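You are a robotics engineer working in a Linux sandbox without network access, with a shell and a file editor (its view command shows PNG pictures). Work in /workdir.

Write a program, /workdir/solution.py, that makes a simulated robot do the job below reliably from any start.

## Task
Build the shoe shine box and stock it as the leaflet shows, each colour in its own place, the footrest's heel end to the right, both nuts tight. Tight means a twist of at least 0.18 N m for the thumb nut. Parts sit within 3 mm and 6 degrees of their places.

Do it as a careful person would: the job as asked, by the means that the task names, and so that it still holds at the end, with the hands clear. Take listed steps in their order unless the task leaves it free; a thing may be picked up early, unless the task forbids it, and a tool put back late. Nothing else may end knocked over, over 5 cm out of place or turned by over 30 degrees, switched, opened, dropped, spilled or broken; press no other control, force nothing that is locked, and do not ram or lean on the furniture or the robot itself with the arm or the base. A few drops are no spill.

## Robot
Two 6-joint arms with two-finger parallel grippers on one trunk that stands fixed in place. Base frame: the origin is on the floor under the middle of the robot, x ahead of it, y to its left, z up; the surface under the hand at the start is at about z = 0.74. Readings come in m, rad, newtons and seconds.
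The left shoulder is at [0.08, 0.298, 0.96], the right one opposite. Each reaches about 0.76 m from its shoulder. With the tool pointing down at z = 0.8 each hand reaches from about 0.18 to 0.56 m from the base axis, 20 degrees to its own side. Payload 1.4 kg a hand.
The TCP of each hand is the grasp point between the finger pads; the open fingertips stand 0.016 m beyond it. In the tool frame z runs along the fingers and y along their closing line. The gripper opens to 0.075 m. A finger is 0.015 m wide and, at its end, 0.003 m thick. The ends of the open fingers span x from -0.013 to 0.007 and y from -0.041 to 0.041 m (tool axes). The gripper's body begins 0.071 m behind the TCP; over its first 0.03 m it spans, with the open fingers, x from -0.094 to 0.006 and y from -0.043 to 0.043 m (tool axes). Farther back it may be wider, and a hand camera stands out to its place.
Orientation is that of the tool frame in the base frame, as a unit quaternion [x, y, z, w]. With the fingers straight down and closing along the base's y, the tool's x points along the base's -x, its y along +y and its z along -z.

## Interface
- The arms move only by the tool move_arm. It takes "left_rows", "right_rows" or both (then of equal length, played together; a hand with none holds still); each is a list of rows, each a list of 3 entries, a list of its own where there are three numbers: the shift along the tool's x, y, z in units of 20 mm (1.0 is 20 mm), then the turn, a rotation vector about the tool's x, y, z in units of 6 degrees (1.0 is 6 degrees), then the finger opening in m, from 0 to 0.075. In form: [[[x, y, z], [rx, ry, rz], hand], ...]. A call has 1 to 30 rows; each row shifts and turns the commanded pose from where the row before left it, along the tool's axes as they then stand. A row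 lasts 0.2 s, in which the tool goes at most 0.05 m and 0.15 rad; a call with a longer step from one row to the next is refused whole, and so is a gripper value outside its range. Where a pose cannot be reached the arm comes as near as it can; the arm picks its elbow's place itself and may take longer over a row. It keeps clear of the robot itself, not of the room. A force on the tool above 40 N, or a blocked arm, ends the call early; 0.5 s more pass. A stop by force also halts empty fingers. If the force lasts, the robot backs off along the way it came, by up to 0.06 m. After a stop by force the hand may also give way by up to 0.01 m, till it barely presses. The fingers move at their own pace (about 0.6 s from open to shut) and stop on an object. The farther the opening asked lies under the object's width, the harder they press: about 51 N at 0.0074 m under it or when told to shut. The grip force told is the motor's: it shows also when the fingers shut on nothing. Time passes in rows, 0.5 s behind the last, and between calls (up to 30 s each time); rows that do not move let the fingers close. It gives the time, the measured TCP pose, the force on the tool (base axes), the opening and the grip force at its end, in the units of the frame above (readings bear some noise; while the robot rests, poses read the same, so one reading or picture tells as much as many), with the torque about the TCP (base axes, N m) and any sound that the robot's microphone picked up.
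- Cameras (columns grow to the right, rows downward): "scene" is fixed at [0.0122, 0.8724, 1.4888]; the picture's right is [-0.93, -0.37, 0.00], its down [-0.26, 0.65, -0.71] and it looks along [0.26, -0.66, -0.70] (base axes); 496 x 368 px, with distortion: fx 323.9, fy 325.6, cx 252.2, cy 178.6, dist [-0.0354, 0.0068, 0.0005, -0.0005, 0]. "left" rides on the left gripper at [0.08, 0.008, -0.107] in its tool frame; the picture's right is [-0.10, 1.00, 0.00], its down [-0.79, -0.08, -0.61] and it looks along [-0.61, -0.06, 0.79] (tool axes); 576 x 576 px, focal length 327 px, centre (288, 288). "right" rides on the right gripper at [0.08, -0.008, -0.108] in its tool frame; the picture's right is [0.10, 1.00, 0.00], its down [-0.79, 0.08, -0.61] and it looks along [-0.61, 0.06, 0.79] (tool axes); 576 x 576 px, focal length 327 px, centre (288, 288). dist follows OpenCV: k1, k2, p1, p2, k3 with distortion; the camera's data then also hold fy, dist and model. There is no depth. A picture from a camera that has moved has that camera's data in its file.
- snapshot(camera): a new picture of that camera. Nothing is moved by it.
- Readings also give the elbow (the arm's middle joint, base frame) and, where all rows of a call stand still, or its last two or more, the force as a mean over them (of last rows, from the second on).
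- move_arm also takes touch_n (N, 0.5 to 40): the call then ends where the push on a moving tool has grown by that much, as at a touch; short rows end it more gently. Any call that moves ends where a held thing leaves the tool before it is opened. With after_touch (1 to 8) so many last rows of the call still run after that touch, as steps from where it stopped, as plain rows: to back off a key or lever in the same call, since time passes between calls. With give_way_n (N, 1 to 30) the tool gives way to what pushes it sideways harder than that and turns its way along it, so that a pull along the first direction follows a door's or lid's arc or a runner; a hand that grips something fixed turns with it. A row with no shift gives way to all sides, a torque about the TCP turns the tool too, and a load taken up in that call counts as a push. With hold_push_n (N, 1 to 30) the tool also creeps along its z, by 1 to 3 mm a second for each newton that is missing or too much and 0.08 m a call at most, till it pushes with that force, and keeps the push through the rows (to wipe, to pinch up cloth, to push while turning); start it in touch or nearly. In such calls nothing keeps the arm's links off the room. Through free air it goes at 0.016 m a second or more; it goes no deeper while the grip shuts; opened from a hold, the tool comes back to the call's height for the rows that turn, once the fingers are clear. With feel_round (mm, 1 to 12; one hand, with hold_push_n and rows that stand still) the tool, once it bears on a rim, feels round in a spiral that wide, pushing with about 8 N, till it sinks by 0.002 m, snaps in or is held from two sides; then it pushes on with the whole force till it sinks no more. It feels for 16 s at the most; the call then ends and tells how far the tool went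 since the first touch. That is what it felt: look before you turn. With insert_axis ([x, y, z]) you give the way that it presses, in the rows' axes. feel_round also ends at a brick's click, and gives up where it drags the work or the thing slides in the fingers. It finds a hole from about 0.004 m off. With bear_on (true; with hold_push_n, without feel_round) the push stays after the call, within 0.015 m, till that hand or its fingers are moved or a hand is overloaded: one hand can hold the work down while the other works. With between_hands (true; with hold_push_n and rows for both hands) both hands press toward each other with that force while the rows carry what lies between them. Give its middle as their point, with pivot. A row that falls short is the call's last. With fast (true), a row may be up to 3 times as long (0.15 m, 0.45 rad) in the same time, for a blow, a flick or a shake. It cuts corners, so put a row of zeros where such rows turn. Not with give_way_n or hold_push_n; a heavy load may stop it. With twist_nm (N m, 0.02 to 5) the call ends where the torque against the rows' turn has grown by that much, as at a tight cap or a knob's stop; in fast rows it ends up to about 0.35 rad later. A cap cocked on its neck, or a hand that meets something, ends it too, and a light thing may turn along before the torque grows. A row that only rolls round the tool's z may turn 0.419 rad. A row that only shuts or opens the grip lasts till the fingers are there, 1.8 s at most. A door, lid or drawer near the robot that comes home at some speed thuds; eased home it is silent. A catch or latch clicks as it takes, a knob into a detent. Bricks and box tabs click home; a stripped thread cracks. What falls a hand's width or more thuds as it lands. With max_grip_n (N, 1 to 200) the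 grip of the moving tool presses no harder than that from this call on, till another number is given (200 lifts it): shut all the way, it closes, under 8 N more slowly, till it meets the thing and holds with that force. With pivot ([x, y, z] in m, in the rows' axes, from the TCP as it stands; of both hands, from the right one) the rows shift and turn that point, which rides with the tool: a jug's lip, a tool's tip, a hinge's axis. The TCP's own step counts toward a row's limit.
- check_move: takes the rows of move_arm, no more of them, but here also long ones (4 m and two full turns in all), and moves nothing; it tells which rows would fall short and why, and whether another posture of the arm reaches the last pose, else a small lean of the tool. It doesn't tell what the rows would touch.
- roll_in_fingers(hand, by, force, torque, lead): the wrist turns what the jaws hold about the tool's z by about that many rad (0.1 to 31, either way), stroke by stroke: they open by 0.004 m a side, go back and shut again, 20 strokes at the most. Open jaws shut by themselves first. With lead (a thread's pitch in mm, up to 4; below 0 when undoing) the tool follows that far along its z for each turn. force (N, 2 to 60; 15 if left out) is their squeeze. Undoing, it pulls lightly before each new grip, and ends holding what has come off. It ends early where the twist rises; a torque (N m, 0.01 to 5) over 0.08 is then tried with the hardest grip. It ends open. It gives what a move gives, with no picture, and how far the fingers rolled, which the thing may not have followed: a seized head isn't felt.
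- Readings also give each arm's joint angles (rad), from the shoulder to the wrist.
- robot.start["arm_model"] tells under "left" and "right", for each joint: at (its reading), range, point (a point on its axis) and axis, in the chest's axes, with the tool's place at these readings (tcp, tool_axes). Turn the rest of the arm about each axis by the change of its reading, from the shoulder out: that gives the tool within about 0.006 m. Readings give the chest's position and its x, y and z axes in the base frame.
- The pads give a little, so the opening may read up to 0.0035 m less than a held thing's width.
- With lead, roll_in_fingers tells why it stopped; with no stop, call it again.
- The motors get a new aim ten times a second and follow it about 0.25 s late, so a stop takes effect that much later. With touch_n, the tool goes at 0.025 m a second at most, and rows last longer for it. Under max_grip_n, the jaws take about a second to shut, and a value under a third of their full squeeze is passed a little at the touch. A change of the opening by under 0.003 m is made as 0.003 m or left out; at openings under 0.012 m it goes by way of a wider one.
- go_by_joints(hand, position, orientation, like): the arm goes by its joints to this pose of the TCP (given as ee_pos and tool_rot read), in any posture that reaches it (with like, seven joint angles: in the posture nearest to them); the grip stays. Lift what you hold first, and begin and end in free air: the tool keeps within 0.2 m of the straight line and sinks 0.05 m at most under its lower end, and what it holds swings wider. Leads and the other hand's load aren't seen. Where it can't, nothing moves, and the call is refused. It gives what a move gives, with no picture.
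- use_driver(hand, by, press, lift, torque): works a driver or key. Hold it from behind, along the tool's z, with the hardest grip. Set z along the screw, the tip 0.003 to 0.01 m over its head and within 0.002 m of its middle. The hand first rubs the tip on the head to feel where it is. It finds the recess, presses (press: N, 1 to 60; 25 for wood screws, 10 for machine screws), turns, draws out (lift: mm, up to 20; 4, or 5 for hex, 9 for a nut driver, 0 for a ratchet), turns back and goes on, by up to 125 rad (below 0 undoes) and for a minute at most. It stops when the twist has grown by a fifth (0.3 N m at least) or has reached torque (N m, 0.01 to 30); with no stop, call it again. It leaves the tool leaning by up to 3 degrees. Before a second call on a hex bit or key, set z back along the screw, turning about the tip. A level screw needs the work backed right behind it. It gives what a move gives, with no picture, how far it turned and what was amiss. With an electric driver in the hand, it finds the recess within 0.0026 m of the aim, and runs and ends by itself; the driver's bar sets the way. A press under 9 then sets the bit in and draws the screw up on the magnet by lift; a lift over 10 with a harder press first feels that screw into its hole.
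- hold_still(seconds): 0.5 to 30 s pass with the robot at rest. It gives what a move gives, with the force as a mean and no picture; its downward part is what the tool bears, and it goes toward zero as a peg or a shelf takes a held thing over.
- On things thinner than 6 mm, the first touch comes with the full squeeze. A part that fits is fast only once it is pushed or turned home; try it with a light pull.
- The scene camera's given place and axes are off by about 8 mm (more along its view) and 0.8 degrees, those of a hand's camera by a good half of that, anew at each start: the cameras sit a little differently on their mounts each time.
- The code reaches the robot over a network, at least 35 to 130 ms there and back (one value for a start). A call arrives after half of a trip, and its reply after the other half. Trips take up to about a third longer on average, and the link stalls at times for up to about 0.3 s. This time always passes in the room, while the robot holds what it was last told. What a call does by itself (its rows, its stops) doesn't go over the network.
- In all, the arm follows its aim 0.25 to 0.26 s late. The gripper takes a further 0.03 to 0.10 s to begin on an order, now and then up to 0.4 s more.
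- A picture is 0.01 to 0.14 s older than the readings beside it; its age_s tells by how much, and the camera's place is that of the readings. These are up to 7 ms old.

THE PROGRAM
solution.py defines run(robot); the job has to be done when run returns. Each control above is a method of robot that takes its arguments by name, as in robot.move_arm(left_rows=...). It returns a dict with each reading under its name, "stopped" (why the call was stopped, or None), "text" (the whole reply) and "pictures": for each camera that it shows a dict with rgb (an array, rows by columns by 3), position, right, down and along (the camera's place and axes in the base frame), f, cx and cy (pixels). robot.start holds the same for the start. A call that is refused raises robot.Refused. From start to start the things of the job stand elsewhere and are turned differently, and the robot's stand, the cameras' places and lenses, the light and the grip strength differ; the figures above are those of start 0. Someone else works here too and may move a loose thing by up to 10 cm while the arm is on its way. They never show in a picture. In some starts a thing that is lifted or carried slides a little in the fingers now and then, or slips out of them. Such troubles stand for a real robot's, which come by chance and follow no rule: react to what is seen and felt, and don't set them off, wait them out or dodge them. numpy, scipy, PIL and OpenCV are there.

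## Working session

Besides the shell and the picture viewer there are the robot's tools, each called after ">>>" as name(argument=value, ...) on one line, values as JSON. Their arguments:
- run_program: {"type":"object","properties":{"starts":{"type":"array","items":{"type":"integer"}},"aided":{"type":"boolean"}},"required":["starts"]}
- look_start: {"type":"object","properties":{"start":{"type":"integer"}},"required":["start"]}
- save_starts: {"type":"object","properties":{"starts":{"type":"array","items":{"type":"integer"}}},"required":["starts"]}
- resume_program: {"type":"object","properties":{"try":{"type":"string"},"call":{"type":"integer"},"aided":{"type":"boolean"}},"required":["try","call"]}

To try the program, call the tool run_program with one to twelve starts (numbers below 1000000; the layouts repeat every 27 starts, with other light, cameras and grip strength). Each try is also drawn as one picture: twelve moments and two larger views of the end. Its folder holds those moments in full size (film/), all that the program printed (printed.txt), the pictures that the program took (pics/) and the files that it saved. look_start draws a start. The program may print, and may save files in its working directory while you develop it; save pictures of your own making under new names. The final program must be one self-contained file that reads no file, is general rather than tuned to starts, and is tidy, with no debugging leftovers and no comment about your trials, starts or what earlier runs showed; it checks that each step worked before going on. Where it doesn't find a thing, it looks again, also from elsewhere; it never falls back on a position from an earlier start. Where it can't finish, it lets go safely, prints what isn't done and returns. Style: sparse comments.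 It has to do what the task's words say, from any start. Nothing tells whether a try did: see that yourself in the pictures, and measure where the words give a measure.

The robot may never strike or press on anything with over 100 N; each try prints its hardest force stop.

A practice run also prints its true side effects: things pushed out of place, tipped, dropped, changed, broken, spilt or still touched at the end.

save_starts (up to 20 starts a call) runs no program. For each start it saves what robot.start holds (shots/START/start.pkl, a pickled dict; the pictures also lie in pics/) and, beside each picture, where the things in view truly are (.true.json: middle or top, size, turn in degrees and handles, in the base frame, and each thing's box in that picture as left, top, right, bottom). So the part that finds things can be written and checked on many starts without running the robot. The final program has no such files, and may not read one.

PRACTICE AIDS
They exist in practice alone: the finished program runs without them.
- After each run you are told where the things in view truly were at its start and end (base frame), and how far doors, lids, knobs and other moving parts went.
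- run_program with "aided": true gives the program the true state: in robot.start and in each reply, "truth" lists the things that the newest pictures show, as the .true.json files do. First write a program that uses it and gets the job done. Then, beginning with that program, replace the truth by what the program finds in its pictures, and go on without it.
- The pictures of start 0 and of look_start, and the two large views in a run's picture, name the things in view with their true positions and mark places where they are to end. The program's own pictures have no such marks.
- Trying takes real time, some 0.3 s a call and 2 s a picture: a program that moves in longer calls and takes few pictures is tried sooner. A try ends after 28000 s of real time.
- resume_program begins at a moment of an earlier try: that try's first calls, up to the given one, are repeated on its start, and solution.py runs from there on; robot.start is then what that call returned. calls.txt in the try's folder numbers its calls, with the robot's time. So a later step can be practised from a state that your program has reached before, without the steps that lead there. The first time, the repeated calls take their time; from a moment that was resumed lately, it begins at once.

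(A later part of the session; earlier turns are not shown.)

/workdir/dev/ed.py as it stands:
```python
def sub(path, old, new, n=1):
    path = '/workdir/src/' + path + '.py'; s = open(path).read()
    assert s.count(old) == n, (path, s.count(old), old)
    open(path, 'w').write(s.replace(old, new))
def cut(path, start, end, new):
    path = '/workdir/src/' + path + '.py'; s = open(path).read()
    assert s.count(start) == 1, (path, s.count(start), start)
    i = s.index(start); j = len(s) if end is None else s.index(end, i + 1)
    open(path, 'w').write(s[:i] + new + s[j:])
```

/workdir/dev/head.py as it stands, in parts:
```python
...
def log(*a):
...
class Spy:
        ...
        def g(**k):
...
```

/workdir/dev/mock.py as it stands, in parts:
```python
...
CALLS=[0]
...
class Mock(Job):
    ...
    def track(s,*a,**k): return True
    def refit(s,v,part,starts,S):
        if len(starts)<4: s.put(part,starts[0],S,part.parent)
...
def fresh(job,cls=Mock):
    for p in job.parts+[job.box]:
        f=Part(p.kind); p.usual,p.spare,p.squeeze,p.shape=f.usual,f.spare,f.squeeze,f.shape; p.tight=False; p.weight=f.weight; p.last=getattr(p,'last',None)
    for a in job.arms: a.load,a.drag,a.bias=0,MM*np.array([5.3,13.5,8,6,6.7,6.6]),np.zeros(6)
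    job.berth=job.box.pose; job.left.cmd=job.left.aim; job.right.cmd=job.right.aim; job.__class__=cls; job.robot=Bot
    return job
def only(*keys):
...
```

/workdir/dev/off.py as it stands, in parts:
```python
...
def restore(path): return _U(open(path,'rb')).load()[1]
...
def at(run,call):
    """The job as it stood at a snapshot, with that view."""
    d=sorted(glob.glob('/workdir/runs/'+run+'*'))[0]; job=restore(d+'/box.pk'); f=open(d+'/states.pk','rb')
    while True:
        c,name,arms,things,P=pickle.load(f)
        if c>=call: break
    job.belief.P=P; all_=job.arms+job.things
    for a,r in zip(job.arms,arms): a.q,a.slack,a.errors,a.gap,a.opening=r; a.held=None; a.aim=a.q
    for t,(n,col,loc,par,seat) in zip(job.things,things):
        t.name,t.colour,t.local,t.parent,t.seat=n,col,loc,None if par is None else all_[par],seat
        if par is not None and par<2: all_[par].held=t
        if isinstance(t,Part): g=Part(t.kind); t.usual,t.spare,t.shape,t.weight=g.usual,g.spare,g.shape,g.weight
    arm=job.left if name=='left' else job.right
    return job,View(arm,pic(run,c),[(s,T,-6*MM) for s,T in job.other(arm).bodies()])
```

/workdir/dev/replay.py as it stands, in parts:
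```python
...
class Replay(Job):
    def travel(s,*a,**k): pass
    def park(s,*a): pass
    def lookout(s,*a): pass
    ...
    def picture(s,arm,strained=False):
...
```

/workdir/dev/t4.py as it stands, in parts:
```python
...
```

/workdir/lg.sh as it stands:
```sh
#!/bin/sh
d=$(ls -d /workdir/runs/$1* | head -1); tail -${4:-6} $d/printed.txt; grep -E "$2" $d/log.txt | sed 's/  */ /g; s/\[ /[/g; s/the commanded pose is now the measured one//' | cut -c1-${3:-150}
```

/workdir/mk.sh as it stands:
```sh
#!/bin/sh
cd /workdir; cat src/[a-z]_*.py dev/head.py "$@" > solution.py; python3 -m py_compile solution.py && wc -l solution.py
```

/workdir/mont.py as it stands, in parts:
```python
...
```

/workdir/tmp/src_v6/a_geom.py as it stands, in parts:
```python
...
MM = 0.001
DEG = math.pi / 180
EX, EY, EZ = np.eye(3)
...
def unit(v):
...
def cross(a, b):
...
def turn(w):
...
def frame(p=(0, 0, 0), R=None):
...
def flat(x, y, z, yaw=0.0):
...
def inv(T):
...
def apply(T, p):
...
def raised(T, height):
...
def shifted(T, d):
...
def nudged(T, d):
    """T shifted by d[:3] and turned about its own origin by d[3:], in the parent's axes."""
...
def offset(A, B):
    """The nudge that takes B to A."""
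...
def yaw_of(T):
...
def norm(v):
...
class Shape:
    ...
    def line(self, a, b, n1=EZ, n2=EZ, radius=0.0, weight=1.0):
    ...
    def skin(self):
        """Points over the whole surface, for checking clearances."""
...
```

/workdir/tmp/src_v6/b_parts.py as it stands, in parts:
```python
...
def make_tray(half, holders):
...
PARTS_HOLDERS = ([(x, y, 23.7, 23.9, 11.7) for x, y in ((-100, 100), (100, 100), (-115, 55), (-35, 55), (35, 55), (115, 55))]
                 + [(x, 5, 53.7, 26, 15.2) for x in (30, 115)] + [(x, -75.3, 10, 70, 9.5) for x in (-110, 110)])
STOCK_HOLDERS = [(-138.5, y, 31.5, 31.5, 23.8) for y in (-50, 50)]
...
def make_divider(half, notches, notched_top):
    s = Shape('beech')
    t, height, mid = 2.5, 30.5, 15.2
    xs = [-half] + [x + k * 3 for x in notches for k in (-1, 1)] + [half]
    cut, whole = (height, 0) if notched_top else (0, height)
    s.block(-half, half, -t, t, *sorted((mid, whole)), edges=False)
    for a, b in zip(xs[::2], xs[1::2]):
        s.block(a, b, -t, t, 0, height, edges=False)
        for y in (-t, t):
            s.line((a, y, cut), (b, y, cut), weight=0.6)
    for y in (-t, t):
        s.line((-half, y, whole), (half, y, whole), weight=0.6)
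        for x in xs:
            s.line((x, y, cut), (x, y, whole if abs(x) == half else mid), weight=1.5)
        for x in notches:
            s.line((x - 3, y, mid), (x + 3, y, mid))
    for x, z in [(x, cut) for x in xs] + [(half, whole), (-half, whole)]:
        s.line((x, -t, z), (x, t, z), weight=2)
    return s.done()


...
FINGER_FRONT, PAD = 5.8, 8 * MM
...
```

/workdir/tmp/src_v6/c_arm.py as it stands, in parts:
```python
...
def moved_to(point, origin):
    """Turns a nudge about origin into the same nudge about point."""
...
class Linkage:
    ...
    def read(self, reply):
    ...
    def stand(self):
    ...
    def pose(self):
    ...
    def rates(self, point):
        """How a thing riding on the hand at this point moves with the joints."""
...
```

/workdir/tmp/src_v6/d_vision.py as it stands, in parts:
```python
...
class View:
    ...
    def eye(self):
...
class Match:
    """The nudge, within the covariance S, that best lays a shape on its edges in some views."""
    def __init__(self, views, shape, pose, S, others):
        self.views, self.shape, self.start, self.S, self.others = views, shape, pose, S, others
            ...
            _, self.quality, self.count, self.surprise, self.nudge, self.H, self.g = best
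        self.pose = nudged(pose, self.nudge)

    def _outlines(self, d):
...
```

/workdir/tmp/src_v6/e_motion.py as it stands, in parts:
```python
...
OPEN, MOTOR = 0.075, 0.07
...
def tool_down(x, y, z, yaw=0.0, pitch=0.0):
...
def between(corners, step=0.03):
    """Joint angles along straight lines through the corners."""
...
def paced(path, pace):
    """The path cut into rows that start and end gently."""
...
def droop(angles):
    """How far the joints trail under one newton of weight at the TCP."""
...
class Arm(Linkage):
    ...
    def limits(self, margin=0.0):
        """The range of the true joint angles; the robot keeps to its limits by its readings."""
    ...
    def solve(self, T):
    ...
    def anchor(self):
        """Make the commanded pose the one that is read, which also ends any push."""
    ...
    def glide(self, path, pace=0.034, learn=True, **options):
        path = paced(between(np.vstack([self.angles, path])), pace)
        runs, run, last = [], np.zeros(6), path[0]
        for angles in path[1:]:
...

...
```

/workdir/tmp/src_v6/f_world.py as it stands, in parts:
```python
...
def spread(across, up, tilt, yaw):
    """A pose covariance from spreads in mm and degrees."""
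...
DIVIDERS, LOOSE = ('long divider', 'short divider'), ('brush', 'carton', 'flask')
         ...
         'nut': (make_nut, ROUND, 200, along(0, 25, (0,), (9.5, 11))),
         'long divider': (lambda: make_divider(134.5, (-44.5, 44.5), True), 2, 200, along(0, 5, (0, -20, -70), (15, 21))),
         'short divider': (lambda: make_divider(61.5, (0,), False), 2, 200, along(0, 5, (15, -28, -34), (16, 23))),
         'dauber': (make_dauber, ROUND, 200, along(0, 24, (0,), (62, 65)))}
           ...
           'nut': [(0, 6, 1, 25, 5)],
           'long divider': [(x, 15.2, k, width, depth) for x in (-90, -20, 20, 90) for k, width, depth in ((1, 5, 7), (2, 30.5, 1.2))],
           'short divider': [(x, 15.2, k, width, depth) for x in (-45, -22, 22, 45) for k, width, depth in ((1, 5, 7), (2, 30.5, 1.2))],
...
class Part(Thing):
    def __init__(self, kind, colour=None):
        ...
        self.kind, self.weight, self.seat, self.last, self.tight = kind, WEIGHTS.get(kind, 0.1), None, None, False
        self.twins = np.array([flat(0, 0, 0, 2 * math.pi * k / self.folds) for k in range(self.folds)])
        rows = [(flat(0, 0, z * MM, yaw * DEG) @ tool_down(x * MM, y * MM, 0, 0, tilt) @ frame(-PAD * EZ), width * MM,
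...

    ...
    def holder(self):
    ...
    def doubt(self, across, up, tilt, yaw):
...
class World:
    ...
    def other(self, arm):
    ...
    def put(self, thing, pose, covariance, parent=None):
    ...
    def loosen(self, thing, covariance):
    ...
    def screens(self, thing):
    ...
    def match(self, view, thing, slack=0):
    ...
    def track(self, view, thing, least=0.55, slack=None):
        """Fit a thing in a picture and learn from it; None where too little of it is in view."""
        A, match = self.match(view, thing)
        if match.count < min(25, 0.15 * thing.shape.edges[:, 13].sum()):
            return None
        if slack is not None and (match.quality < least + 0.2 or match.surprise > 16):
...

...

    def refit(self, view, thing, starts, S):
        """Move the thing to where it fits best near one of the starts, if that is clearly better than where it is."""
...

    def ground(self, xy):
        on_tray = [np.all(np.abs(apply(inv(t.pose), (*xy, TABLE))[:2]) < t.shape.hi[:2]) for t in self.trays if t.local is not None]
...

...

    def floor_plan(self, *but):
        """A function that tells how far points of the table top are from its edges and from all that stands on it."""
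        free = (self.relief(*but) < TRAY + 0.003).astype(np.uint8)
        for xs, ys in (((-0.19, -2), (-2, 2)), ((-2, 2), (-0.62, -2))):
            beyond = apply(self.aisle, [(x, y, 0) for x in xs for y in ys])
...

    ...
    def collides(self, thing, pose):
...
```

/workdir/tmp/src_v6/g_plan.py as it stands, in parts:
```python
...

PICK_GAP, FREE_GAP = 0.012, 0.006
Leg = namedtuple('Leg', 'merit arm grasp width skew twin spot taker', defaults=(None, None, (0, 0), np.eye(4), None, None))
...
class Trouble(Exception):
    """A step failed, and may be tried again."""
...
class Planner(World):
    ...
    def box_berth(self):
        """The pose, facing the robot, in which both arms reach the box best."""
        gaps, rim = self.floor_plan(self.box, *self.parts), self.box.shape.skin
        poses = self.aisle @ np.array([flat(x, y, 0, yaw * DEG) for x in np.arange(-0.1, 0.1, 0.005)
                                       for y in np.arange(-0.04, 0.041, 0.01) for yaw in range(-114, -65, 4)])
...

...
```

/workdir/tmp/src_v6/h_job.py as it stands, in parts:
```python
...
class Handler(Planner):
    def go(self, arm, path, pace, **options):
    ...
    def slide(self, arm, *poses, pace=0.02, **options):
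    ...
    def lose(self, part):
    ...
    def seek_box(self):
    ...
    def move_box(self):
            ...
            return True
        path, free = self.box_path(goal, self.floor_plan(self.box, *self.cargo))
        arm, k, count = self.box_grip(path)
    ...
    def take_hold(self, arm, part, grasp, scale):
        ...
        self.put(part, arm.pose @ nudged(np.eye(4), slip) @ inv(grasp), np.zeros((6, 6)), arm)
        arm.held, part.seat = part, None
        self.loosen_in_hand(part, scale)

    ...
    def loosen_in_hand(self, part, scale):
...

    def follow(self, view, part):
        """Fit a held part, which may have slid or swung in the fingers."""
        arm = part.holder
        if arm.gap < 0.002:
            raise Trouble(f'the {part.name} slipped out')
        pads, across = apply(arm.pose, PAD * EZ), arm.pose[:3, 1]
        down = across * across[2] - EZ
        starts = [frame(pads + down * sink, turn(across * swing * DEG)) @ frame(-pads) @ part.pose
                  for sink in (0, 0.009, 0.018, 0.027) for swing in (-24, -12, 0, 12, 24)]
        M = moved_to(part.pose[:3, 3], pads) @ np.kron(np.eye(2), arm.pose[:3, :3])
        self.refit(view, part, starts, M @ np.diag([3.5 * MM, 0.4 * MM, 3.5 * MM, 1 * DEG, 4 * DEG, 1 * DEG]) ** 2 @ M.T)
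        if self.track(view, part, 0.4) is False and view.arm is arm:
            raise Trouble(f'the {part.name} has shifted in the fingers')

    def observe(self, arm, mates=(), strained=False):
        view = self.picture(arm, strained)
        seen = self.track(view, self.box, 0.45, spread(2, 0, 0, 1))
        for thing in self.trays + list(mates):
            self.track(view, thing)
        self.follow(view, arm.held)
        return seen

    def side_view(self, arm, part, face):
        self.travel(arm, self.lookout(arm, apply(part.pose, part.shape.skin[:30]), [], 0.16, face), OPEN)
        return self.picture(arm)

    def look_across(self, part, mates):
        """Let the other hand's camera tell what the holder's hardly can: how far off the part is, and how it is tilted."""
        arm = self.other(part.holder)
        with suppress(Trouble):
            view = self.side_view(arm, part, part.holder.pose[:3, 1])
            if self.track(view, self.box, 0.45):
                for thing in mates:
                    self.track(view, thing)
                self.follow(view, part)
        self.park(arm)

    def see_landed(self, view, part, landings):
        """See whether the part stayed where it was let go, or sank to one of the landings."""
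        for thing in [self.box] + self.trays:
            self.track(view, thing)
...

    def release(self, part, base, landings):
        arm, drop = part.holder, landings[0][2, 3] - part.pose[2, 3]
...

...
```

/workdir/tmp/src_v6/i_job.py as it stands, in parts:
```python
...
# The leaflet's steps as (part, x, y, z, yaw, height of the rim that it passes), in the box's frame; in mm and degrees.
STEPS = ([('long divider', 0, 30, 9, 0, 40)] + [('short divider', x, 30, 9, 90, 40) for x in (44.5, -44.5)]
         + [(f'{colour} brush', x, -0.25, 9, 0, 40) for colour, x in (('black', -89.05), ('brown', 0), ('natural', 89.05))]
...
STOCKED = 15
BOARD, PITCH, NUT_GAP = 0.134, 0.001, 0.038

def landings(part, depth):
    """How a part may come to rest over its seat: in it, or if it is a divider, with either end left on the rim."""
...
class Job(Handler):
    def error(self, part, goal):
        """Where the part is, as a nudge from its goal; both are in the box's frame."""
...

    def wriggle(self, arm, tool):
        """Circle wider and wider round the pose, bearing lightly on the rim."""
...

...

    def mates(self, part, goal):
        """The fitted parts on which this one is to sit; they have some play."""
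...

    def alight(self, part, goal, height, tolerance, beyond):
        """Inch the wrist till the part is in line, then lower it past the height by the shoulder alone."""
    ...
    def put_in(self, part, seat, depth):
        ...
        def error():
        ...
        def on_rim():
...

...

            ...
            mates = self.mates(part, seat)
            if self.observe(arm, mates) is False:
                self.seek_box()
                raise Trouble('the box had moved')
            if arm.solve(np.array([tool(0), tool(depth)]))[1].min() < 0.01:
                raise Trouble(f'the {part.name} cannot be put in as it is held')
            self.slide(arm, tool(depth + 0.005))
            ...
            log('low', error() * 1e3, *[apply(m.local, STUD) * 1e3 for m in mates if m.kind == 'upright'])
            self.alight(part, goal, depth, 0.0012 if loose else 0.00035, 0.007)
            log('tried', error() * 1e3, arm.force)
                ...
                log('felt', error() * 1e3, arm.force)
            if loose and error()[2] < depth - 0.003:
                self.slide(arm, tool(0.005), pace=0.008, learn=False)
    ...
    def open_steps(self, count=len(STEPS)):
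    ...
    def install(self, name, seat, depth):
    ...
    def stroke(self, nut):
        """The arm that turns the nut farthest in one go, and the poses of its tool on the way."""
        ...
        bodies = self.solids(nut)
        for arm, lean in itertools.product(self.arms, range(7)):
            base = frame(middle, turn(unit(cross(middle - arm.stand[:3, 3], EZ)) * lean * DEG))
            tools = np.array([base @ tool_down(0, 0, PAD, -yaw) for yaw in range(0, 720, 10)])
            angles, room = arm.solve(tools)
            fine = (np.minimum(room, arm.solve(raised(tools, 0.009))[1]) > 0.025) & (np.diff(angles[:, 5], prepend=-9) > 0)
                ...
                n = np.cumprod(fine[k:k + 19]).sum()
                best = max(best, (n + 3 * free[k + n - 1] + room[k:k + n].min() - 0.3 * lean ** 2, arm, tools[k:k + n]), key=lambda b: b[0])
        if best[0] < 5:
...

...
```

```bash
cd /workdir && ls -lt tmp/*.py dev/*.py | head -20; for f in tmp/t6.py tmp/t5.py tmp/t4.py; do echo "== $f"; head -c 1500 $f; done; ./lg.sh 028_start76 "PLAN|TROUBLE|RESULT" 170 14
```

```text
-rw-r--r-- 1 agent agent    727 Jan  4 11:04 tmp/t.py
-rw-r--r-- 1 agent agent   1460 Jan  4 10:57 dev/refits.py
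-rw-r--r-- 1 agent agent    515 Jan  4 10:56 dev/stats.py
-rw-r--r-- 1 agent agent    661 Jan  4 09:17 tmp/t6.py
-rw-r--r-- 1 agent agent    859 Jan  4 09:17 tmp/e.py
-rw-r--r-- 1 agent agent    736 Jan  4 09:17 tmp/t5.py
-rw-r--r-- 1 agent agent    826 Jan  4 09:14 dev/leads.py
-rw-r--r-- 1 agent agent    390 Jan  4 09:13 tmp/t1.py
-rw-r--r-- 1 agent agent   1540 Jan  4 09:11 dev/surv.py
-rw-r--r-- 1 agent agent   3213 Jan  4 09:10 tmp/t4.py
-rw-r--r-- 1 agent agent    452 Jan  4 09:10 tmp/t3.py
-rw-r--r-- 1 agent agent    381 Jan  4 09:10 dev/tv.py
-rw-r--r-- 1 agent agent    592 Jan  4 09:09 tmp/t2.py
-rw-r--r-- 1 agent agent    949 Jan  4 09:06 dev/plans.py
-rw-r--r-- 1 agent agent    312 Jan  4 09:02 dev/look.py
-rw-r--r-- 1 agent agent   3524 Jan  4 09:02 dev/off.py
-rw-r--r-- 1 agent agent    603 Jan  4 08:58 dev/finder.py
-rw-r--r-- 1 agent agent    992 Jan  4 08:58 dev/replay.py
-rw-r--r-- 1 agent agent   3959 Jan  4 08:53 tmp/pinch.py
-rw-r--r-- 1 agent agent    517 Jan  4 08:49 dev/top.py
== tmp/t6.py
exec(open('/workdir/dev/replay.py').read())
VERBOSE=False
def log(*a): pass
for r in sys.argv[1:]:
    job,views=surveyed(r); Job.find_parts(job,views); job.surveyed=True
    g=job.box_berth(); gaps=job.floor_plan(job.box); path,least=job.box_path(g,gaps)
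    print(r,[p.name for p in job.parts if p.local is None],'from',(job.box.pose[:2,3]*1e3).round(),round(yaw_of(job.box.pose)/DEG),'to',(g[:2,3]*1e3).round(),round(yaw_of(g)/DEG),'free',gaps(apply(g,job.box.shape.skin)).min()*1e3,'start',gaps(apply(job.box.pose,job.box.shape.skin)).min()*1e3,'path',round(least*1e3),len(path),'aisle',round(norm(job.trays[0].pose[:3,3]-job.trays[1].pose[:3,3])*1e3-261))
== tmp/t5.py
import pickle,glob,numpy as np
T,F=[],[]
for f in glob.glob('/workdir/tmp/leads_*.pk'):
    out,parts=pickle.load(open(f,'rb'))
    for o in out:
        good=any(n==o[1] and P is not None and np.linalg.norm(P[:3,3]*1e3-o[8])<1e-6 for n,k,P in parts)
        near=any(P is not None and np.linalg.norm(P[:2,3]*1e3-o[8][:2])<(40 if k not in('footrest','long divider') else 150) for n,k,P in parts)
        if good: T.append(o)
        elif not near: F.append(o)
pr=lambda o:print(o[0][9:],*o[1:8],o[8].round(),o[9])
for o in sorted(T,key=lambda o:o[7])[:14]: pr(o)
print('luck',np.percentile([o[5] for o in T],[50,90,100]))
for o in sorted(T,key=lambda o:-o[5])[:5]: pr(o)
print('false')
for o in sorted(F,key=lambda o:-o[7])[:22]: pr(o)
== tmp/t4.py
exec(open('/workdir/dev/tv.py').read())
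which=int(sys.argv[1])
def mk(p):
    s=Shape('tray',8.0); L,W,H,t=p[:4]; half=(123,138.3)[which]; tags=[]
    def tag(n): tags.extend([n]*(sum(map(len,s.rows))-len(tags)))
    s.block(-L,L,-W,W,0,3.7,edges=False)
    for k in (1,-1):
        s.block(-L,L,k*W,k*(W-t),0,H-.1,edges=False); s.block(k*L,k*(L-t),-W,W,0,H-.1,edges=False)
        for name,d,z in (('out',0,H),('foot',p[-1],0)):
            s.line((-161,k*(W-d),z),(161,k*(W-d),z)); s.line((k*(L-d),12-half,z),(k*(L-d),half-12,z)); tag(name)
    s.step=4; q=p[4:]
    if which==0:
        hs=[(k*q[0],q[1],q[2],q[3],q[4]) for k in (1,-1)]+[(k*x,q[7],q[2],q[3],q[4]) for k in (1,-1) for x in q[5:7]]+[(x,q[10],q[11],q[12],q[13]) for x in q[8:10]]+[(k*q[14],q[15],q[16],q[17],q[18]) for k in (1,-1)]
    else: hs=[(q[0],k*q[1],q[2],q[3],q[4]) for k in (1,-1)]
    for i,(x,y,l,w,h) in enumerate(hs):
        l0,w0=hs0[i][2:4]
        for a,b in itertools.product((1,-1),repeat=2):
            s.step=h/3.2; s.line((x+a*l/2,y+b*w/2,4),(x+a*l/2,y+b*w/2,4+h)); tag('post')
        for name,z in (('top',4+h),('base',4)):
            for a in (1,-1):
                s.step=l/(l0//4+.2); s.line((x-l/2,y+a*w/2,z),(x+l/2,y+a*w/2,z)); s.step=w/(w0//4+.2); s.line((x+a*l/2,y-w/2,z),(x+a*l/2,y+w/2,z)); tag(name+str(l0))
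        s.block(x-l/2,x+l/2,y-w/2,y+w/2,4,4+h,edges=False)
    s.done(); s.tags=np.array(tags); return s
hs0=(PARTS_HOLDERS,STOCK_HOLDERS)[which]
p=np.array([[173,123,11.8,3,100,99,24,23.5Stopped: fitting the short divider failed again and again.
Not done: short divider, black brush, brown brush, natural brush, blue carton, flask, green carton, black jar, brown jar, oxblood jar, neutral jar, black dauber, natural dauber, upright, upright, footrest, nut, nut.
312 calls 857s
[51] PLAN long divider 2.1 left [0. 0. 23.] 5.0 0.0 (0, 0) False False
[77] RESULT long divider [0.3 1.3 0.4 69.8 -2. -2.3]
[77] PLAN short divider 1.9 left [14. 0. 30.9] 5.0 7.0 (5, 0) False False
[146] RESULT short divider [1.4 1. 0.3 2. -46.2 1.3]
[146] PLAN upright 2.1 left [0. 0. 88.] 16.0 0.0 (0, 0) [320. 500. 740.] False
[159] PLAN short divider 1.9 left [16.9 0. 30.8] 5.0 14.0 (0, 0) [240. 40. 740.] False
[172] PLAN short divider 2.1 left [15. 0. 24.] 5.0 0.0 (0, 0) False False
[179] TROUBLE fitting the short divider the short divider was missed
[189] PLAN none
[189] PLAN none
[189] TROUBLE fitting the short divider the short divider cannot be reached
[199] PLAN none
[199] PLAN none
[199] TROUBLE fitting the short divider the short divider cannot be reached
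[209] PLAN none
[209] PLAN none
[209] TROUBLE fitting the short divider the short divider cannot be reached
[219] PLAN none
[219] PLAN none
[219] TROUBLE fitting the short divider the short divider cannot be reached
[229] PLAN none
[229] PLAN none
[229] TROUBLE fitting the short divider the short divider cannot be reached
[239] PLAN none
[239] PLAN none
[239] TROUBLE fitting the short divider the short divider cannot be reached
[249] PLAN none
[249] PLAN none
[249] TROUBLE fitting the short divider the short divider cannot be reached
[259] PLAN none
[259] PLAN none
[259] TROUBLE fitting the short divider the short divider cannot be reached
[269] PLAN none
[269] PLAN none
[269] TROUBLE fitting the short divider the short divider cannot be reached
[279] PLAN none
[279] PLAN none
[279] TROUBLE fitting the short divider the short divider cannot be reached
[289] PLAN none
[289] PLAN none
[289] TROUBLE fitting the short divider the short divider cannot be reached
[299] PLAN none
[299] PLAN none
[299] TROUBLE fitting the short divider the short divider cannot be reached
[309] PLAN none
[309] PLAN none
[309] TROUBLE fitting the short divider the short divider cannot be reached
```

```bash
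cd /workdir && cat > tmp/e.py <<'EOF'
exec(open('/workdir/dev/ed.py').read())
sub('b_parts', "t, height, mid = 2.5, 30.5, 15.2", "t, height, mid = 2.55, 29.2, 14.4")
sub('b_parts', "[x + k * 3 for x in notches", "[x + k * 2.9 for x in notches")
sub('b_parts', "s.line((x - 3, y, mid), (x + 3, y, mid))", "s.line((x - 2.9, y, mid), (x + 2.9, y, mid))")
sub('f_world', "(0, -20, -70), (15, 21))", "(0, -20, -70), (14, 20))")
sub('f_world', "(15, -28, -34), (16, 23))", "(15, -28, -34), (15, 22))")
sub('f_world', "[(x, 15.2, k, width, depth)", "[(x, 14.6, k, width, depth)", 2)
sub('f_world', "(2, 30.5, 1.2)", "(2, 30, 1.2)", 2)
sub('i_job', "('long divider', 0, 30, 9, 0, 40)] + [('short divider', x, 30, 9, 90, 40)", "('long divider', 0, 30, 10.3, 0, 40)] + [('short divider', x, 30, 10.3, 90, 40)")

cut('f_world', "    def refit(self, view, thing, starts, S):", "    def ground(", '''    def refit(self, view, thing, starts, S, handicap=lambda pose: 0):
        """Move the thing to where it fits best near one of the starts, if that is clearly better than where it is."""
        stay = self.match(view, thing)[1]
        if stay.quality > 0.85 or not stay.enough:
            return False

        def beats(fit):
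            gain = 0.12 if thing.kind in DIVIDERS else 0.07 + 0.6 / math.sqrt(fit.count + 1)
            return fit.quality - handicap(fit.pose) > max(0.5, stay.quality + gain) and fit.count > 0.4 * stay.count

        fits = [Match([view], thing.shape, T, S, self.screens(thing)) for T in starts]
        fits = [m for m in fits if beats(m) and not self.collides(thing, m.pose)]
        if fits:
            best = max(fits, key=lambda m: m.quality * m.count / (m.count + 8) - handicap(m.pose))
            log('REFIT', thing.name, f'q {stay.quality:.2f} -> {best.quality:.2f}', offset(best.pose, thing.pose) * 1e3)
            self.put(thing, best.pose, S * 0.2, thing.parent)
        return bool(fits)

''')
sub('f_world', "        if match.count < min(25, 0.15 * thing.shape.edges[:, 13].sum()):\n", "        if not match.enough:\n")
sub('d_vision', "        self.pose = nudged(pose, self.nudge)\n", "        self.pose, self.enough = nudged(pose, self.nudge), self.count >= min(25, 0.15 * shape.edges[:, 13].sum())\n")
sub('f_world', "        self.twins = np.array([flat", "        self.holds, self.unsure = [], False\n        self.twins = np.array([flat")

cut('h_job', "    def follow(self, view, part):", "    def release(", '''    def follow(self, view, part):
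        """Fit a held part, which may have slid or swung in the fingers; tells whether it fits, or None if it is hidden."""
        arm = part.holder
        if arm.gap < 0.002:
            raise Trouble(f'the {part.name} slipped out')
        tool, own, holds = arm.pose, view.arm is arm, part.holds + [part.local]
        pads, across = apply(tool, PAD * EZ), tool[:3, 1]

        def handicap(pose):
            slips = [offset(pose @ inv(hold) @ frame(PAD * EZ), tool @ frame(PAD * EZ)) for hold in holds]
            return min(15 * max(norm(d[:3]) - 0.009, 0) + max(norm(d[3:]) - 0.1, 0.25 * norm(d[3:])) for d in slips)

        starts = [frame(pads + (across * across[2] - EZ) * sink, turn(across * swing * DEG)) @ frame(-pads) @ part.pose
                  for sink in (0, 0.007, 0.014) for swing in (-18, -9, 0, 9, 18)] + [tool @ hold for hold in part.holds]
        M = moved_to(part.pose[:3, 3], pads) @ np.kron(np.eye(2), tool[:3, :3])
        S = M @ np.diag([3.5 * MM, 0.4 * MM, 3.5 * MM, 1 * DEG, 4 * DEG, 1 * DEG]) ** 2 @ M.T
        # A hand's own camera sees a divider edge on.
        moved = not (own and part.kind in DIVIDERS) and self.refit(view, part, starts, S, handicap)
        fits = self.track(view, part, 0.4)
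        part.holds, part.unsure = holds if moved else part.holds, own and (part.unsure or moved or fits is False)
        return fits

    def observe(self, arm, mates=(), strained=False, across=False):
        """Look at the held part and the box; tells whether the box is where it was."""
        view, part = self.picture(arm, strained), arm.held
        seen = self.track(view, self.box, 0.45, spread(2, 0, 0, 1))
        for thing in self.trays + list(mates):
            self.track(view, thing)
        fits = self.follow(view, part)
        if seen is not False and (across or part.unsure) and not self.look_across(part, mates) and fits is False:
            part.local = part.holds[0]
            raise Trouble(f'the {part.name} has shifted in the fingers')
        return seen

    def side_view(self, arm, part, face):
        self.travel(arm, self.lookout(arm, apply(part.pose, part.shape.skin[:30]), [], 0.16, face), OPEN)
        return self.picture(arm)

    def look_across(self, part, mates):
        """Let the other hand's camera tell what the holder's hardly can: how far off the part is, and how it is tilted."""
        arm, fits = self.other(part.holder), None
        with suppress(Trouble):
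            view = self.side_view(arm, part, part.holder.pose[:3, 1])
            if self.track(view, self.box, 0.45) is not False:
                for thing in self.trays + list(mates):
                    self.track(view, thing)
                fits = self.follow(view, part)
        self.park(arm)
        return fits

    def see_landed(self, view, part, landings):
        """See whether the part stayed where it was let go, or sank to one of the landings."""
        before = part.pose
        if self.track(view, self.box, 0.45, spread(2, 0, 0, 1)) is False and part.parent is self.box:
            return self.seek_box()
        for tray in self.trays:
            self.track(view, tray)
        self.refit(view, part, part.pose @ inv(before) @ landings, part.doubt(1, 1, 1, 1))
        if self.track(view, part, 0.5, part.doubt(3, 3, 2, 3)) is False:
            self.lose(part)

''')
sub('h_job', "        arm.held, part.seat = part, None\n", "        arm.held, part.seat, part.holds, part.unsure = part, None, [part.local], False\n")
sub('i_job', '''            self.observe(arm, mates)
            if attempt or part.kind in DIVIDERS:
                log('own', error() * 1e3)
                self.look_across(part, mates)
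''', '''            self.observe(arm, mates, across=attempt or part.kind in DIVIDERS)
''')
cut('i_job', "    def wriggle(self, arm, tool):", "    def mates(", '''    def wriggle(self, arm, tool, inset):
        """Bear on the rim and sweep from side to side, working outward from inset before the pose."""
        press, out = arm.rates(tool[:3, 3]) @ droop(arm.angles), unit((tool[:3, 3] - arm.stand[:3, 3]) * (1, 1, 0))
        start, end = shifted(nudged(tool, -BEAR * press / press[2]), -inset * out), raised(tool, -BEAR)
        d = offset(end, start)
        n = 6 * int(2 + norm(d[:3]) / 0.0014)
        poses = [shifted(nudged(start, d * k / n), 0.004 * math.sin(k * math.pi / 3) * cross(EZ, out)) for k in range(n + 1)]
        self.go(arm, np.clip(arm.solve(np.array(poses))[0], *arm.limits()), None, learn=False)

''')
sub('i_job', "BOARD, PITCH, NUT_GAP = 0.134, 0.001, 0.038", "BOARD, PITCH, NUT_GAP, BEAR = 0.134, 0.001, 0.038, 0.007")
cut('i_job', "            self.alight(part, goal, depth, 0.0012 if loose else 0.00035, 0.007)", "            if loose and error()[2] < depth - 0.003:", '''            self.alight(part, goal, depth, 0.0012 if loose else 0.00035, BEAR)
            log('tried', error() * 1e3, arm.force)
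            for inset in () if loose else (0, 0.004):
                if on_rim() or (not inset and part.kind in DIVIDERS + ('footrest',)):
                    self.wriggle(arm, tool(depth), inset)
                    log('wriggled', error() * 1e3, arm.force)
''')
sub('e_motion', '''        path = paced(between(np.vstack([self.angles, path])), pace)
''', '''        """Follow the path at the pace, or with none, in one row for each of its points."""
        path = np.vstack([self.angles, path])
        path = paced(between(path), pace) if pace else path
''')
# nut reach
sub('f_world', "(((-0.19, -2), (-2, 2))", "(((front, -2), (-2, 2))")
sub('f_world', "def floor_plan(self, *but):", "def floor_plan(self, *but, front=-0.19):")
sub('g_plan', "self.floor_plan(self.box, *self.parts), self.box.shape.skin", "self.floor_plan(self.box, *self.parts, front=BRINK), self.box.shape.skin")
sub('g_plan', "np.arange(-0.1, 0.1, 0.005)", "np.arange(-0.12, 0.1, 0.005)")
sub('h_job', "self.floor_plan(self.box, *self.cargo))", "self.floor_plan(self.box, *self.cargo, front=BRINK))")
sub('g_plan', "PICK_GAP, FREE_GAP = 0.012, 0.006", "PICK_GAP, FREE_GAP, BRINK = 0.012, 0.006, -0.232")
sub('i_job', '''        for arm, lean in itertools.product(self.arms, range(7)):
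            base = frame(middle, turn(unit(cross(middle - arm.stand[:3, 3], EZ)) * lean * DEG))
            tools = np.array([base @ tool_down(0, 0, PAD, -yaw) for yaw in range(0, 720, 10)])
''', '''        for arm, tilt in itertools.product(self.arms, range(0, 22, 3)):
            tools = np.array([tool_down(*middle, -yaw, tilt) for yaw in range(0, 720, 10)]) @ frame(-PAD * EZ)
''')
sub('i_job', "- 0.3 * lean ** 2, arm", "- 0.3 * tilt, arm")
EOF
python3 tmp/e.py && export OMP_NUM_THREADS=1 OPENBLAS_NUM_THREADS=1 && ls runs/028*/ | head -50; cat dev/replay.py; cat par.sh
```

```text
runs/028_start54/:
box.pk
calls.txt
film
film.png
log.txt
pics
printed.txt
s150.pk
s175.pk
s205.pk
s227.pk
s251.pk
s82.pk
seek262.pk
seek272.pk
seek282.pk
seek292.pk
seek302.pk
seek312.pk
seek322.pk
seek332.pk
seek342.pk
seek352.pk
seek362.pk
seek372.pk
seek382.pk
seek392.pk
seek402.pk
solution.py
states.pk

runs/028_start59/:
box.pk
calls.txt
film
film.png
log.txt
pics
printed.txt
s111.pk
s135.pk
s229.pk
s253.pk
s275.pk
s323.pk
s348.pk
s371.pk
s390.pk
s412.pk
exec(open('/workdir/dev/mock.py').read())
class Out(Exception): pass
class Replay(Job):
    def travel(s,*a,**k): pass
    def park(s,*a): pass
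    def lookout(s,*a): pass
    def call(s,*a,**k): return {}
    def picture(s,arm,strained=False):
        c,name,arms,things,P=pickle.load(s.f)
        if name!=arm.name or s.count>=16: raise Out
        for a,r in zip(s.arms,arms): a.q,a.slack,_,a.gap,a.opening=r
        s.count+=1; s.belief.shake(arm,1)
        return View(arm,pic(s.run,c),[(sh,T,-6*MM) for sh,T in s.other(arm).bodies()])
    def find_parts(s,views):
        s.views=views; raise Out
def surveyed(run):
    d=sorted(glob.glob('/workdir/runs/'+run+'*'))[0]; n=int(d.split('start')[-1])
    r=Fake(load(f'/workdir/shots/{n%27 if n>39 else n}/start.pkl')); r.Refused=Bot.Refused
    job=Replay(r); job.run=d.split('/')[-1]+'/../'+d.split('/')[-1]+'/.'; job.f=open(d+'/states.pk','rb'); job.count=0
    job.run=run
    with suppress(Out): job.survey()
    return job,job.views
#!/bin/bash
# par.sh script args... : splits the args over two processes
export OMP_NUM_THREADS=1 OPENBLAS_NUM_THREADS=1; s=$1; shift; n=$(( ($#+1)/2 ))
(timeout 560 python3 $s "${@:1:$n}" > /workdir/tmp/o1 2>&1 & timeout 560 python3 $s "${@:$((n+1))}" > /workdir/tmp/o2 2>&1; wait); cat /workdir/tmp/o1 /workdir/tmp/o2
```

```bash
cd /workdir && export OMP_NUM_THREADS=1 OPENBLAS_NUM_THREADS=1 && sed -i 's/p.tight=False; p.weight=f.weight;/p.tight=False; p.holds=[]; p.unsure=False; p.weight=f.weight;/' dev/mock.py && sed -i 's/if isinstance(t,Part): g=Part(t.kind);/if isinstance(t,Part): g=Part(t.kind); t.holds=[t.local]; t.unsure=False;/' dev/off.py && cat >> dev/off.py <<'EOF'
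def layouts():
    L={}
    for f in sorted(glob.glob('/workdir/runs/*/box.pk')):
        r=f.split('/')[-2]; L[int(r.split('start')[1])%27]=r
    return dict(sorted(L.items()))
EOF
cat > tmp/t.py <<'EOF'
exec(open('/workdir/dev/mock.py').read())
only()
for l,r in layouts().items():
    try: job=fresh(restore(f'/workdir/runs/{r}/box.pk'))
    except Exception as e: print(l,r,'ERR',e); continue
    job.trays[0].shape,job.trays[1].shape=make_tray(123, PARTS_HOLDERS),make_tray(138, STOCK_HOLDERS)
    old=job.box.pose; job.box.local=old@flat(0,0,0,1.5); g=job.box_berth(); job.box.local=g
    left=list(job.parts)
    for name,seat,depth in job.open_steps():
        p=next(p for p in left if p.name==name); left.remove(p); p.parent,p.local,p.seat=job.box,seat,seat
    out=[]
    for p in job.parts:
        if p.kind=='nut':
            try:
                arm,tools=job.stroke(p); out.append(f'{arm.name[0]} r {norm((p.pose[:3,3]-arm.stand[:3,3])[:2]):.3f} n {len(tools)} t {math.acos(-tools[0][2,2])/DEG:.0f}')
            except Trouble: out.append('NONE')
    print(l,r,(old[:2,3]*1e3).round(),(g[:2,3]*1e3).round(),round(yaw_of(g)/DEG),'aisle',((inv(job.aisle)@g)[:2,3]*1e3).round(),out)
EOF
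timeout 500 python3 tmp/t.py
```

```text
0 028_start54 [352. 194.] [355. 194.] -96 aisle [  5. -20.] ['l r 0.311 n 19 t 0', 'l r 0.378 n 19 t 0']
1 021_start1 [402.  50.] [382.  49.] -90 aisle [-75. -20.] ['l r 0.339 n 19 t 0', 'r r 0.374 n 19 t 0']
2 021_start2 [458.  64.] [420.  71.] -92 aisle [-110.  -20.] ['l r 0.371 n 19 t 0', 'r r 0.419 n 19 t 0']
3 020_start3 [391. -43.] [382. -48.] -91 aisle [-85.  10.] ['l r 0.377 n 19 t 0', 'r r 0.335 n 19 t 0']
4 026_start4 [571.  56.] [387.  38.] -90 aisle [-115.  -20.] ['l r 0.336 n 19 t 0', 'r r 0.379 n 19 t 0']
5 028_start59 [393.   3.] [380.  -3.] -90 aisle [-70.  20.] ['l r 0.359 n 19 t 0', 'r r 0.349 n 19 t 0']
6 028_start60 [388.  -8.] [381.   3.] -88 aisle [-55.  10.] ['l r 0.348 n 19 t 0', 'r r 0.361 n 19 t 0']
7 018_start7 [413.   4.] [384.  10.] -88 aisle [-75. -10.] ['l r 0.341 n 19 t 0', 'r r 0.370 n 19 t 0']
8 028_start62 [432.  -2.] [391.  -3.] -90 aisle [-100.  -10.] ['l r 0.359 n 19 t 0', 'r r 0.362 n 19 t 0']
10 027_start10 [383.   4.] [383.   5.] -89 aisle [-45. -20.] ['l r 0.354 n 19 t 0', 'r r 0.357 n 19 t 0']
11 028_start65 [397. 164.] [359. 156.] -92 aisle [-80. -10.] ['l r 0.302 n 19 t 0', 'l r 0.419 n 19 t 0']
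13 028_start67 [379.   4.] [382.   0.] -89 aisle [0. 0.] ['l r 0.347 n 19 t 0', 'r r 0.360 n 19 t 0']
14 020_start14 [465. -19.] [427. -24.] -90 aisle [-120.   20.] ['l r 0.406 n 19 t 0', 'r r 0.387 n 19 t 0']
15 027_start15 [421. -14.] [381.  -5.] -90 aisle [-110.  -10.] ['l r 0.346 n 19 t 0', 'r r 0.359 n 19 t 0']
16 027_start16 [378.  26.] [383.  23.] -90 aisle [-75. -10.] ['l r 0.344 n 19 t 0', 'r r 0.366 n 19 t 0']
17 028_start71 [394.  19.] [385.  21.] -90 aisle [-75. -30.] ['l r 0.344 n 19 t 0', 'r r 0.369 n 19 t 0']
18 020_start18 [382.   8.] [380.   7.] -89 aisle [-50.  30.] ['l r 0.366 n 19 t 0', 'r r 0.337 n 19 t 0']
19 028_start73 [387. -41.] [384. -40.] -91 aisle [-30.  30.] ['l r 0.379 n 19 t 0', 'r r 0.335 n 19 t 0']
20 028_start74 [485.  64.] [444.  55.] -86 aisle [-100.  -30.] ['l r 0.382 n 19 t 0', 'r r 0.446 n 19 t 3']
21 028_start75 [419. -17.] [381.   1.] -91 aisle [-90.  20.] ['l r 0.356 n 19 t 0', 'r r 0.351 n 19 t 0']
22 028_start76 [382.  -8.] [383.  -5.] -92 aisle [-20. -10.] ['l r 0.358 n 19 t 0', 'r r 0.351 n 19 t 0']
24 028_start78 [383.  87.] [380.  89.] -91 aisle [-60. -20.] ['l r 0.321 n 19 t 0', 'r r 0.400 n 19 t 0']
25 018_start25 [ 428. -118.] [ 393. -107.] -94 aisle [-90.  20.] ['l r 0.426 n 19 t 0', 'r r 0.327 n 19 t 0']
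26 016_start26 [434. -88.] [386. -87.] -94 aisle [-115.   20.] ['l r 0.407 n 19 t 0', 'r r 0.327 n 19 t 0']
```

```bash
cd /workdir && cat > tmp/wr.py <<'EOF'
_run = run
def spiral(self, arm, tool, inset):
    tool = raised(tool, -0.007)
    ring = [shifted(tool, (0.0015 + 0.00016 * a) * turn(EZ * a)[:, 0]) for a in np.linspace(0, 8 * math.pi, 49)]
    self.slide(arm, *ring, tool, pace=0.0044, learn=False)
def raster(amp, period, dither, bear=0.007, beyond=0):
    def wriggle(self, arm, tool, inset):
        press, out = arm.rates(tool[:3, 3]) @ droop(arm.angles), unit((tool[:3, 3] - arm.stand[:3, 3]) * (1, 1, 0))
        press = press / press[2]
        start, end = shifted(nudged(tool, -bear * press), -inset * out), shifted(raised(tool, -bear), beyond * out * bool(inset))
        d = offset(end, start)
        n = period * int(2 + norm(d[:3]) / 0.0014)
        poses = [shifted(nudged(start, d * k / n + press * dither * math.cos(k * 2 * math.pi / 3.5) * (k < n)), amp * math.sin(k * 2 * math.pi / period) * cross(EZ, out)) for k in range(n + 1)]
        self.go(arm, np.clip(arm.solve(np.array(poses))[0], *arm.limits()), None, learn=False)
    return wriggle
VARIANTS = {'A': spiral, 'B': raster(0.004, 6, 0), 'C': raster(0.007, 8, 0), 'E': raster(0.004, 6, 0.003), 'F': raster(0.004, 8, 0, 0.004, 0.002)}
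def run(robot):
    watchdog(3000)
    global STEPS, STOCKED
    STEPS = [STEPS[13]] + STEPS[15:19]; STOCKED = 1
    release, put_in = Job.release, Job.put_in
    def putting(self, part, seat, depth):
        self.now = seat, depth
        put_in(self, part, seat, depth)
    def trials(self, part, base, lands):
        if part.kind not in ('dauber', 'nut') or base is None or hasattr(part, 'tested'):
            return release(self, part, base, lands)
        part.tested, arm, (seat, depth) = True, part.holder, self.now
        goal = inv(self.box.pose) @ lands[0]
        e = self.error(part, goal); log('BIAS', part.name, e * 1e3)
        goal = shifted(goal, e[:3] * (1, 1, 0))
        out = self.box.pose[:3, :3].T @ unit((part.pose[:3, 3] - arm.stand[:3, 3]) * (1, 1, 0))
        tool = lambda g, h: self.box.pose @ raised(g, h) @ inv(part.local)
        for r, a in [(0.0018, a) for a in range(0, 360, 60)] + [(0.003, a) for a in range(0, 360, 90)]:
            g = shifted(goal, r * turn(EZ * a * DEG) @ out); res = []
            for name, f in VARIANTS.items():
                self.slide(arm, raised(arm.pose, max(0.006, depth + 0.005 - self.error(part, g)[2])), tool(g, depth + 0.012), tool(g, depth + 0.005), pace=0.012, learn=False)
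                self.alight(part, g, depth, 0.00035, 0.007)
                k, es = 0, [self.error(part, goal)[:3]]
                for inset in (0, 0.004):
                    if self.error(part, g)[2] > depth - 0.003:
                        f(self, arm, tool(g, depth), inset); k += 1; es.append(self.error(part, goal)[:3])
                if self.error(part, g)[2] > depth - 0.003: k = 9
                res.append(f'{name}{k}')
                log('  trial', name, k, *[np.array([x @ out, x @ cross(EZ, out), x[2] - depth]) * 1e3 for x in es])
                arm.anchor()
            log('TRIAL', part.name, r * 1e3, a, *res)
            self.slide(arm, raised(arm.pose, max(0.006, depth + 0.005 - self.error(part, g)[2])), tool(goal, depth + 0.02), tool(goal, depth + 0.005), pace=0.012, learn=False)
            self.loosen(self.box, spread(0.4, 0, 0, 0.15)); self.loosen_in_hand(part, 0.4)
            b = self.box.pose; self.observe(arm); log('BOXMOVE', offset(self.box.pose, b) * 1e3)
        put_in(self, part, seat, depth)
    Job.release, Job.put_in = trials, putting
    _run(Spy(robot)); print(CALLS[0], 'calls', f'{time.time() - T0:.0f}s')
EOF
export OMP_NUM_THREADS=1 OPENBLAS_NUM_THREADS=1; cat > tmp/t.py <<'EOF'
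exec(open('/workdir/dev/mock.py').read())
only('TROUBLE','TRIAL','BIAS','stroke')
def run(r):
    job=fresh(restore('/workdir/runs/021_start1/box.pk'))
    for step in job.open_steps(): job.install(*step)
    print(job.n)
watchdog=Spy=lambda x:x; T0=0
exec(open('/workdir/tmp/wr.py').read()); run(None)
EOF
sed -i 's/def refit(s,v,part,starts,S):/def refit(s,v,part,starts,S,*a):/' dev/mock.py; timeout 500 python3 tmp/t.py | tail -8; ./mk.sh tmp/wr.py
```

```text
TRIAL nut 1.8 300 A0 B0 C0 E0 F0
TRIAL nut 3.0 0 A0 B0 C0 E0 F0
TRIAL nut 3.0 90 A0 B0 C0 E0 F0
TRIAL nut 3.0 180 A0 B0 C0 E0 F0
TRIAL nut 3.0 270 A0 B0 C0 E0 F0
stroke left 19 0.0
697
0 calls 1799060859s
2792 solution.py
```

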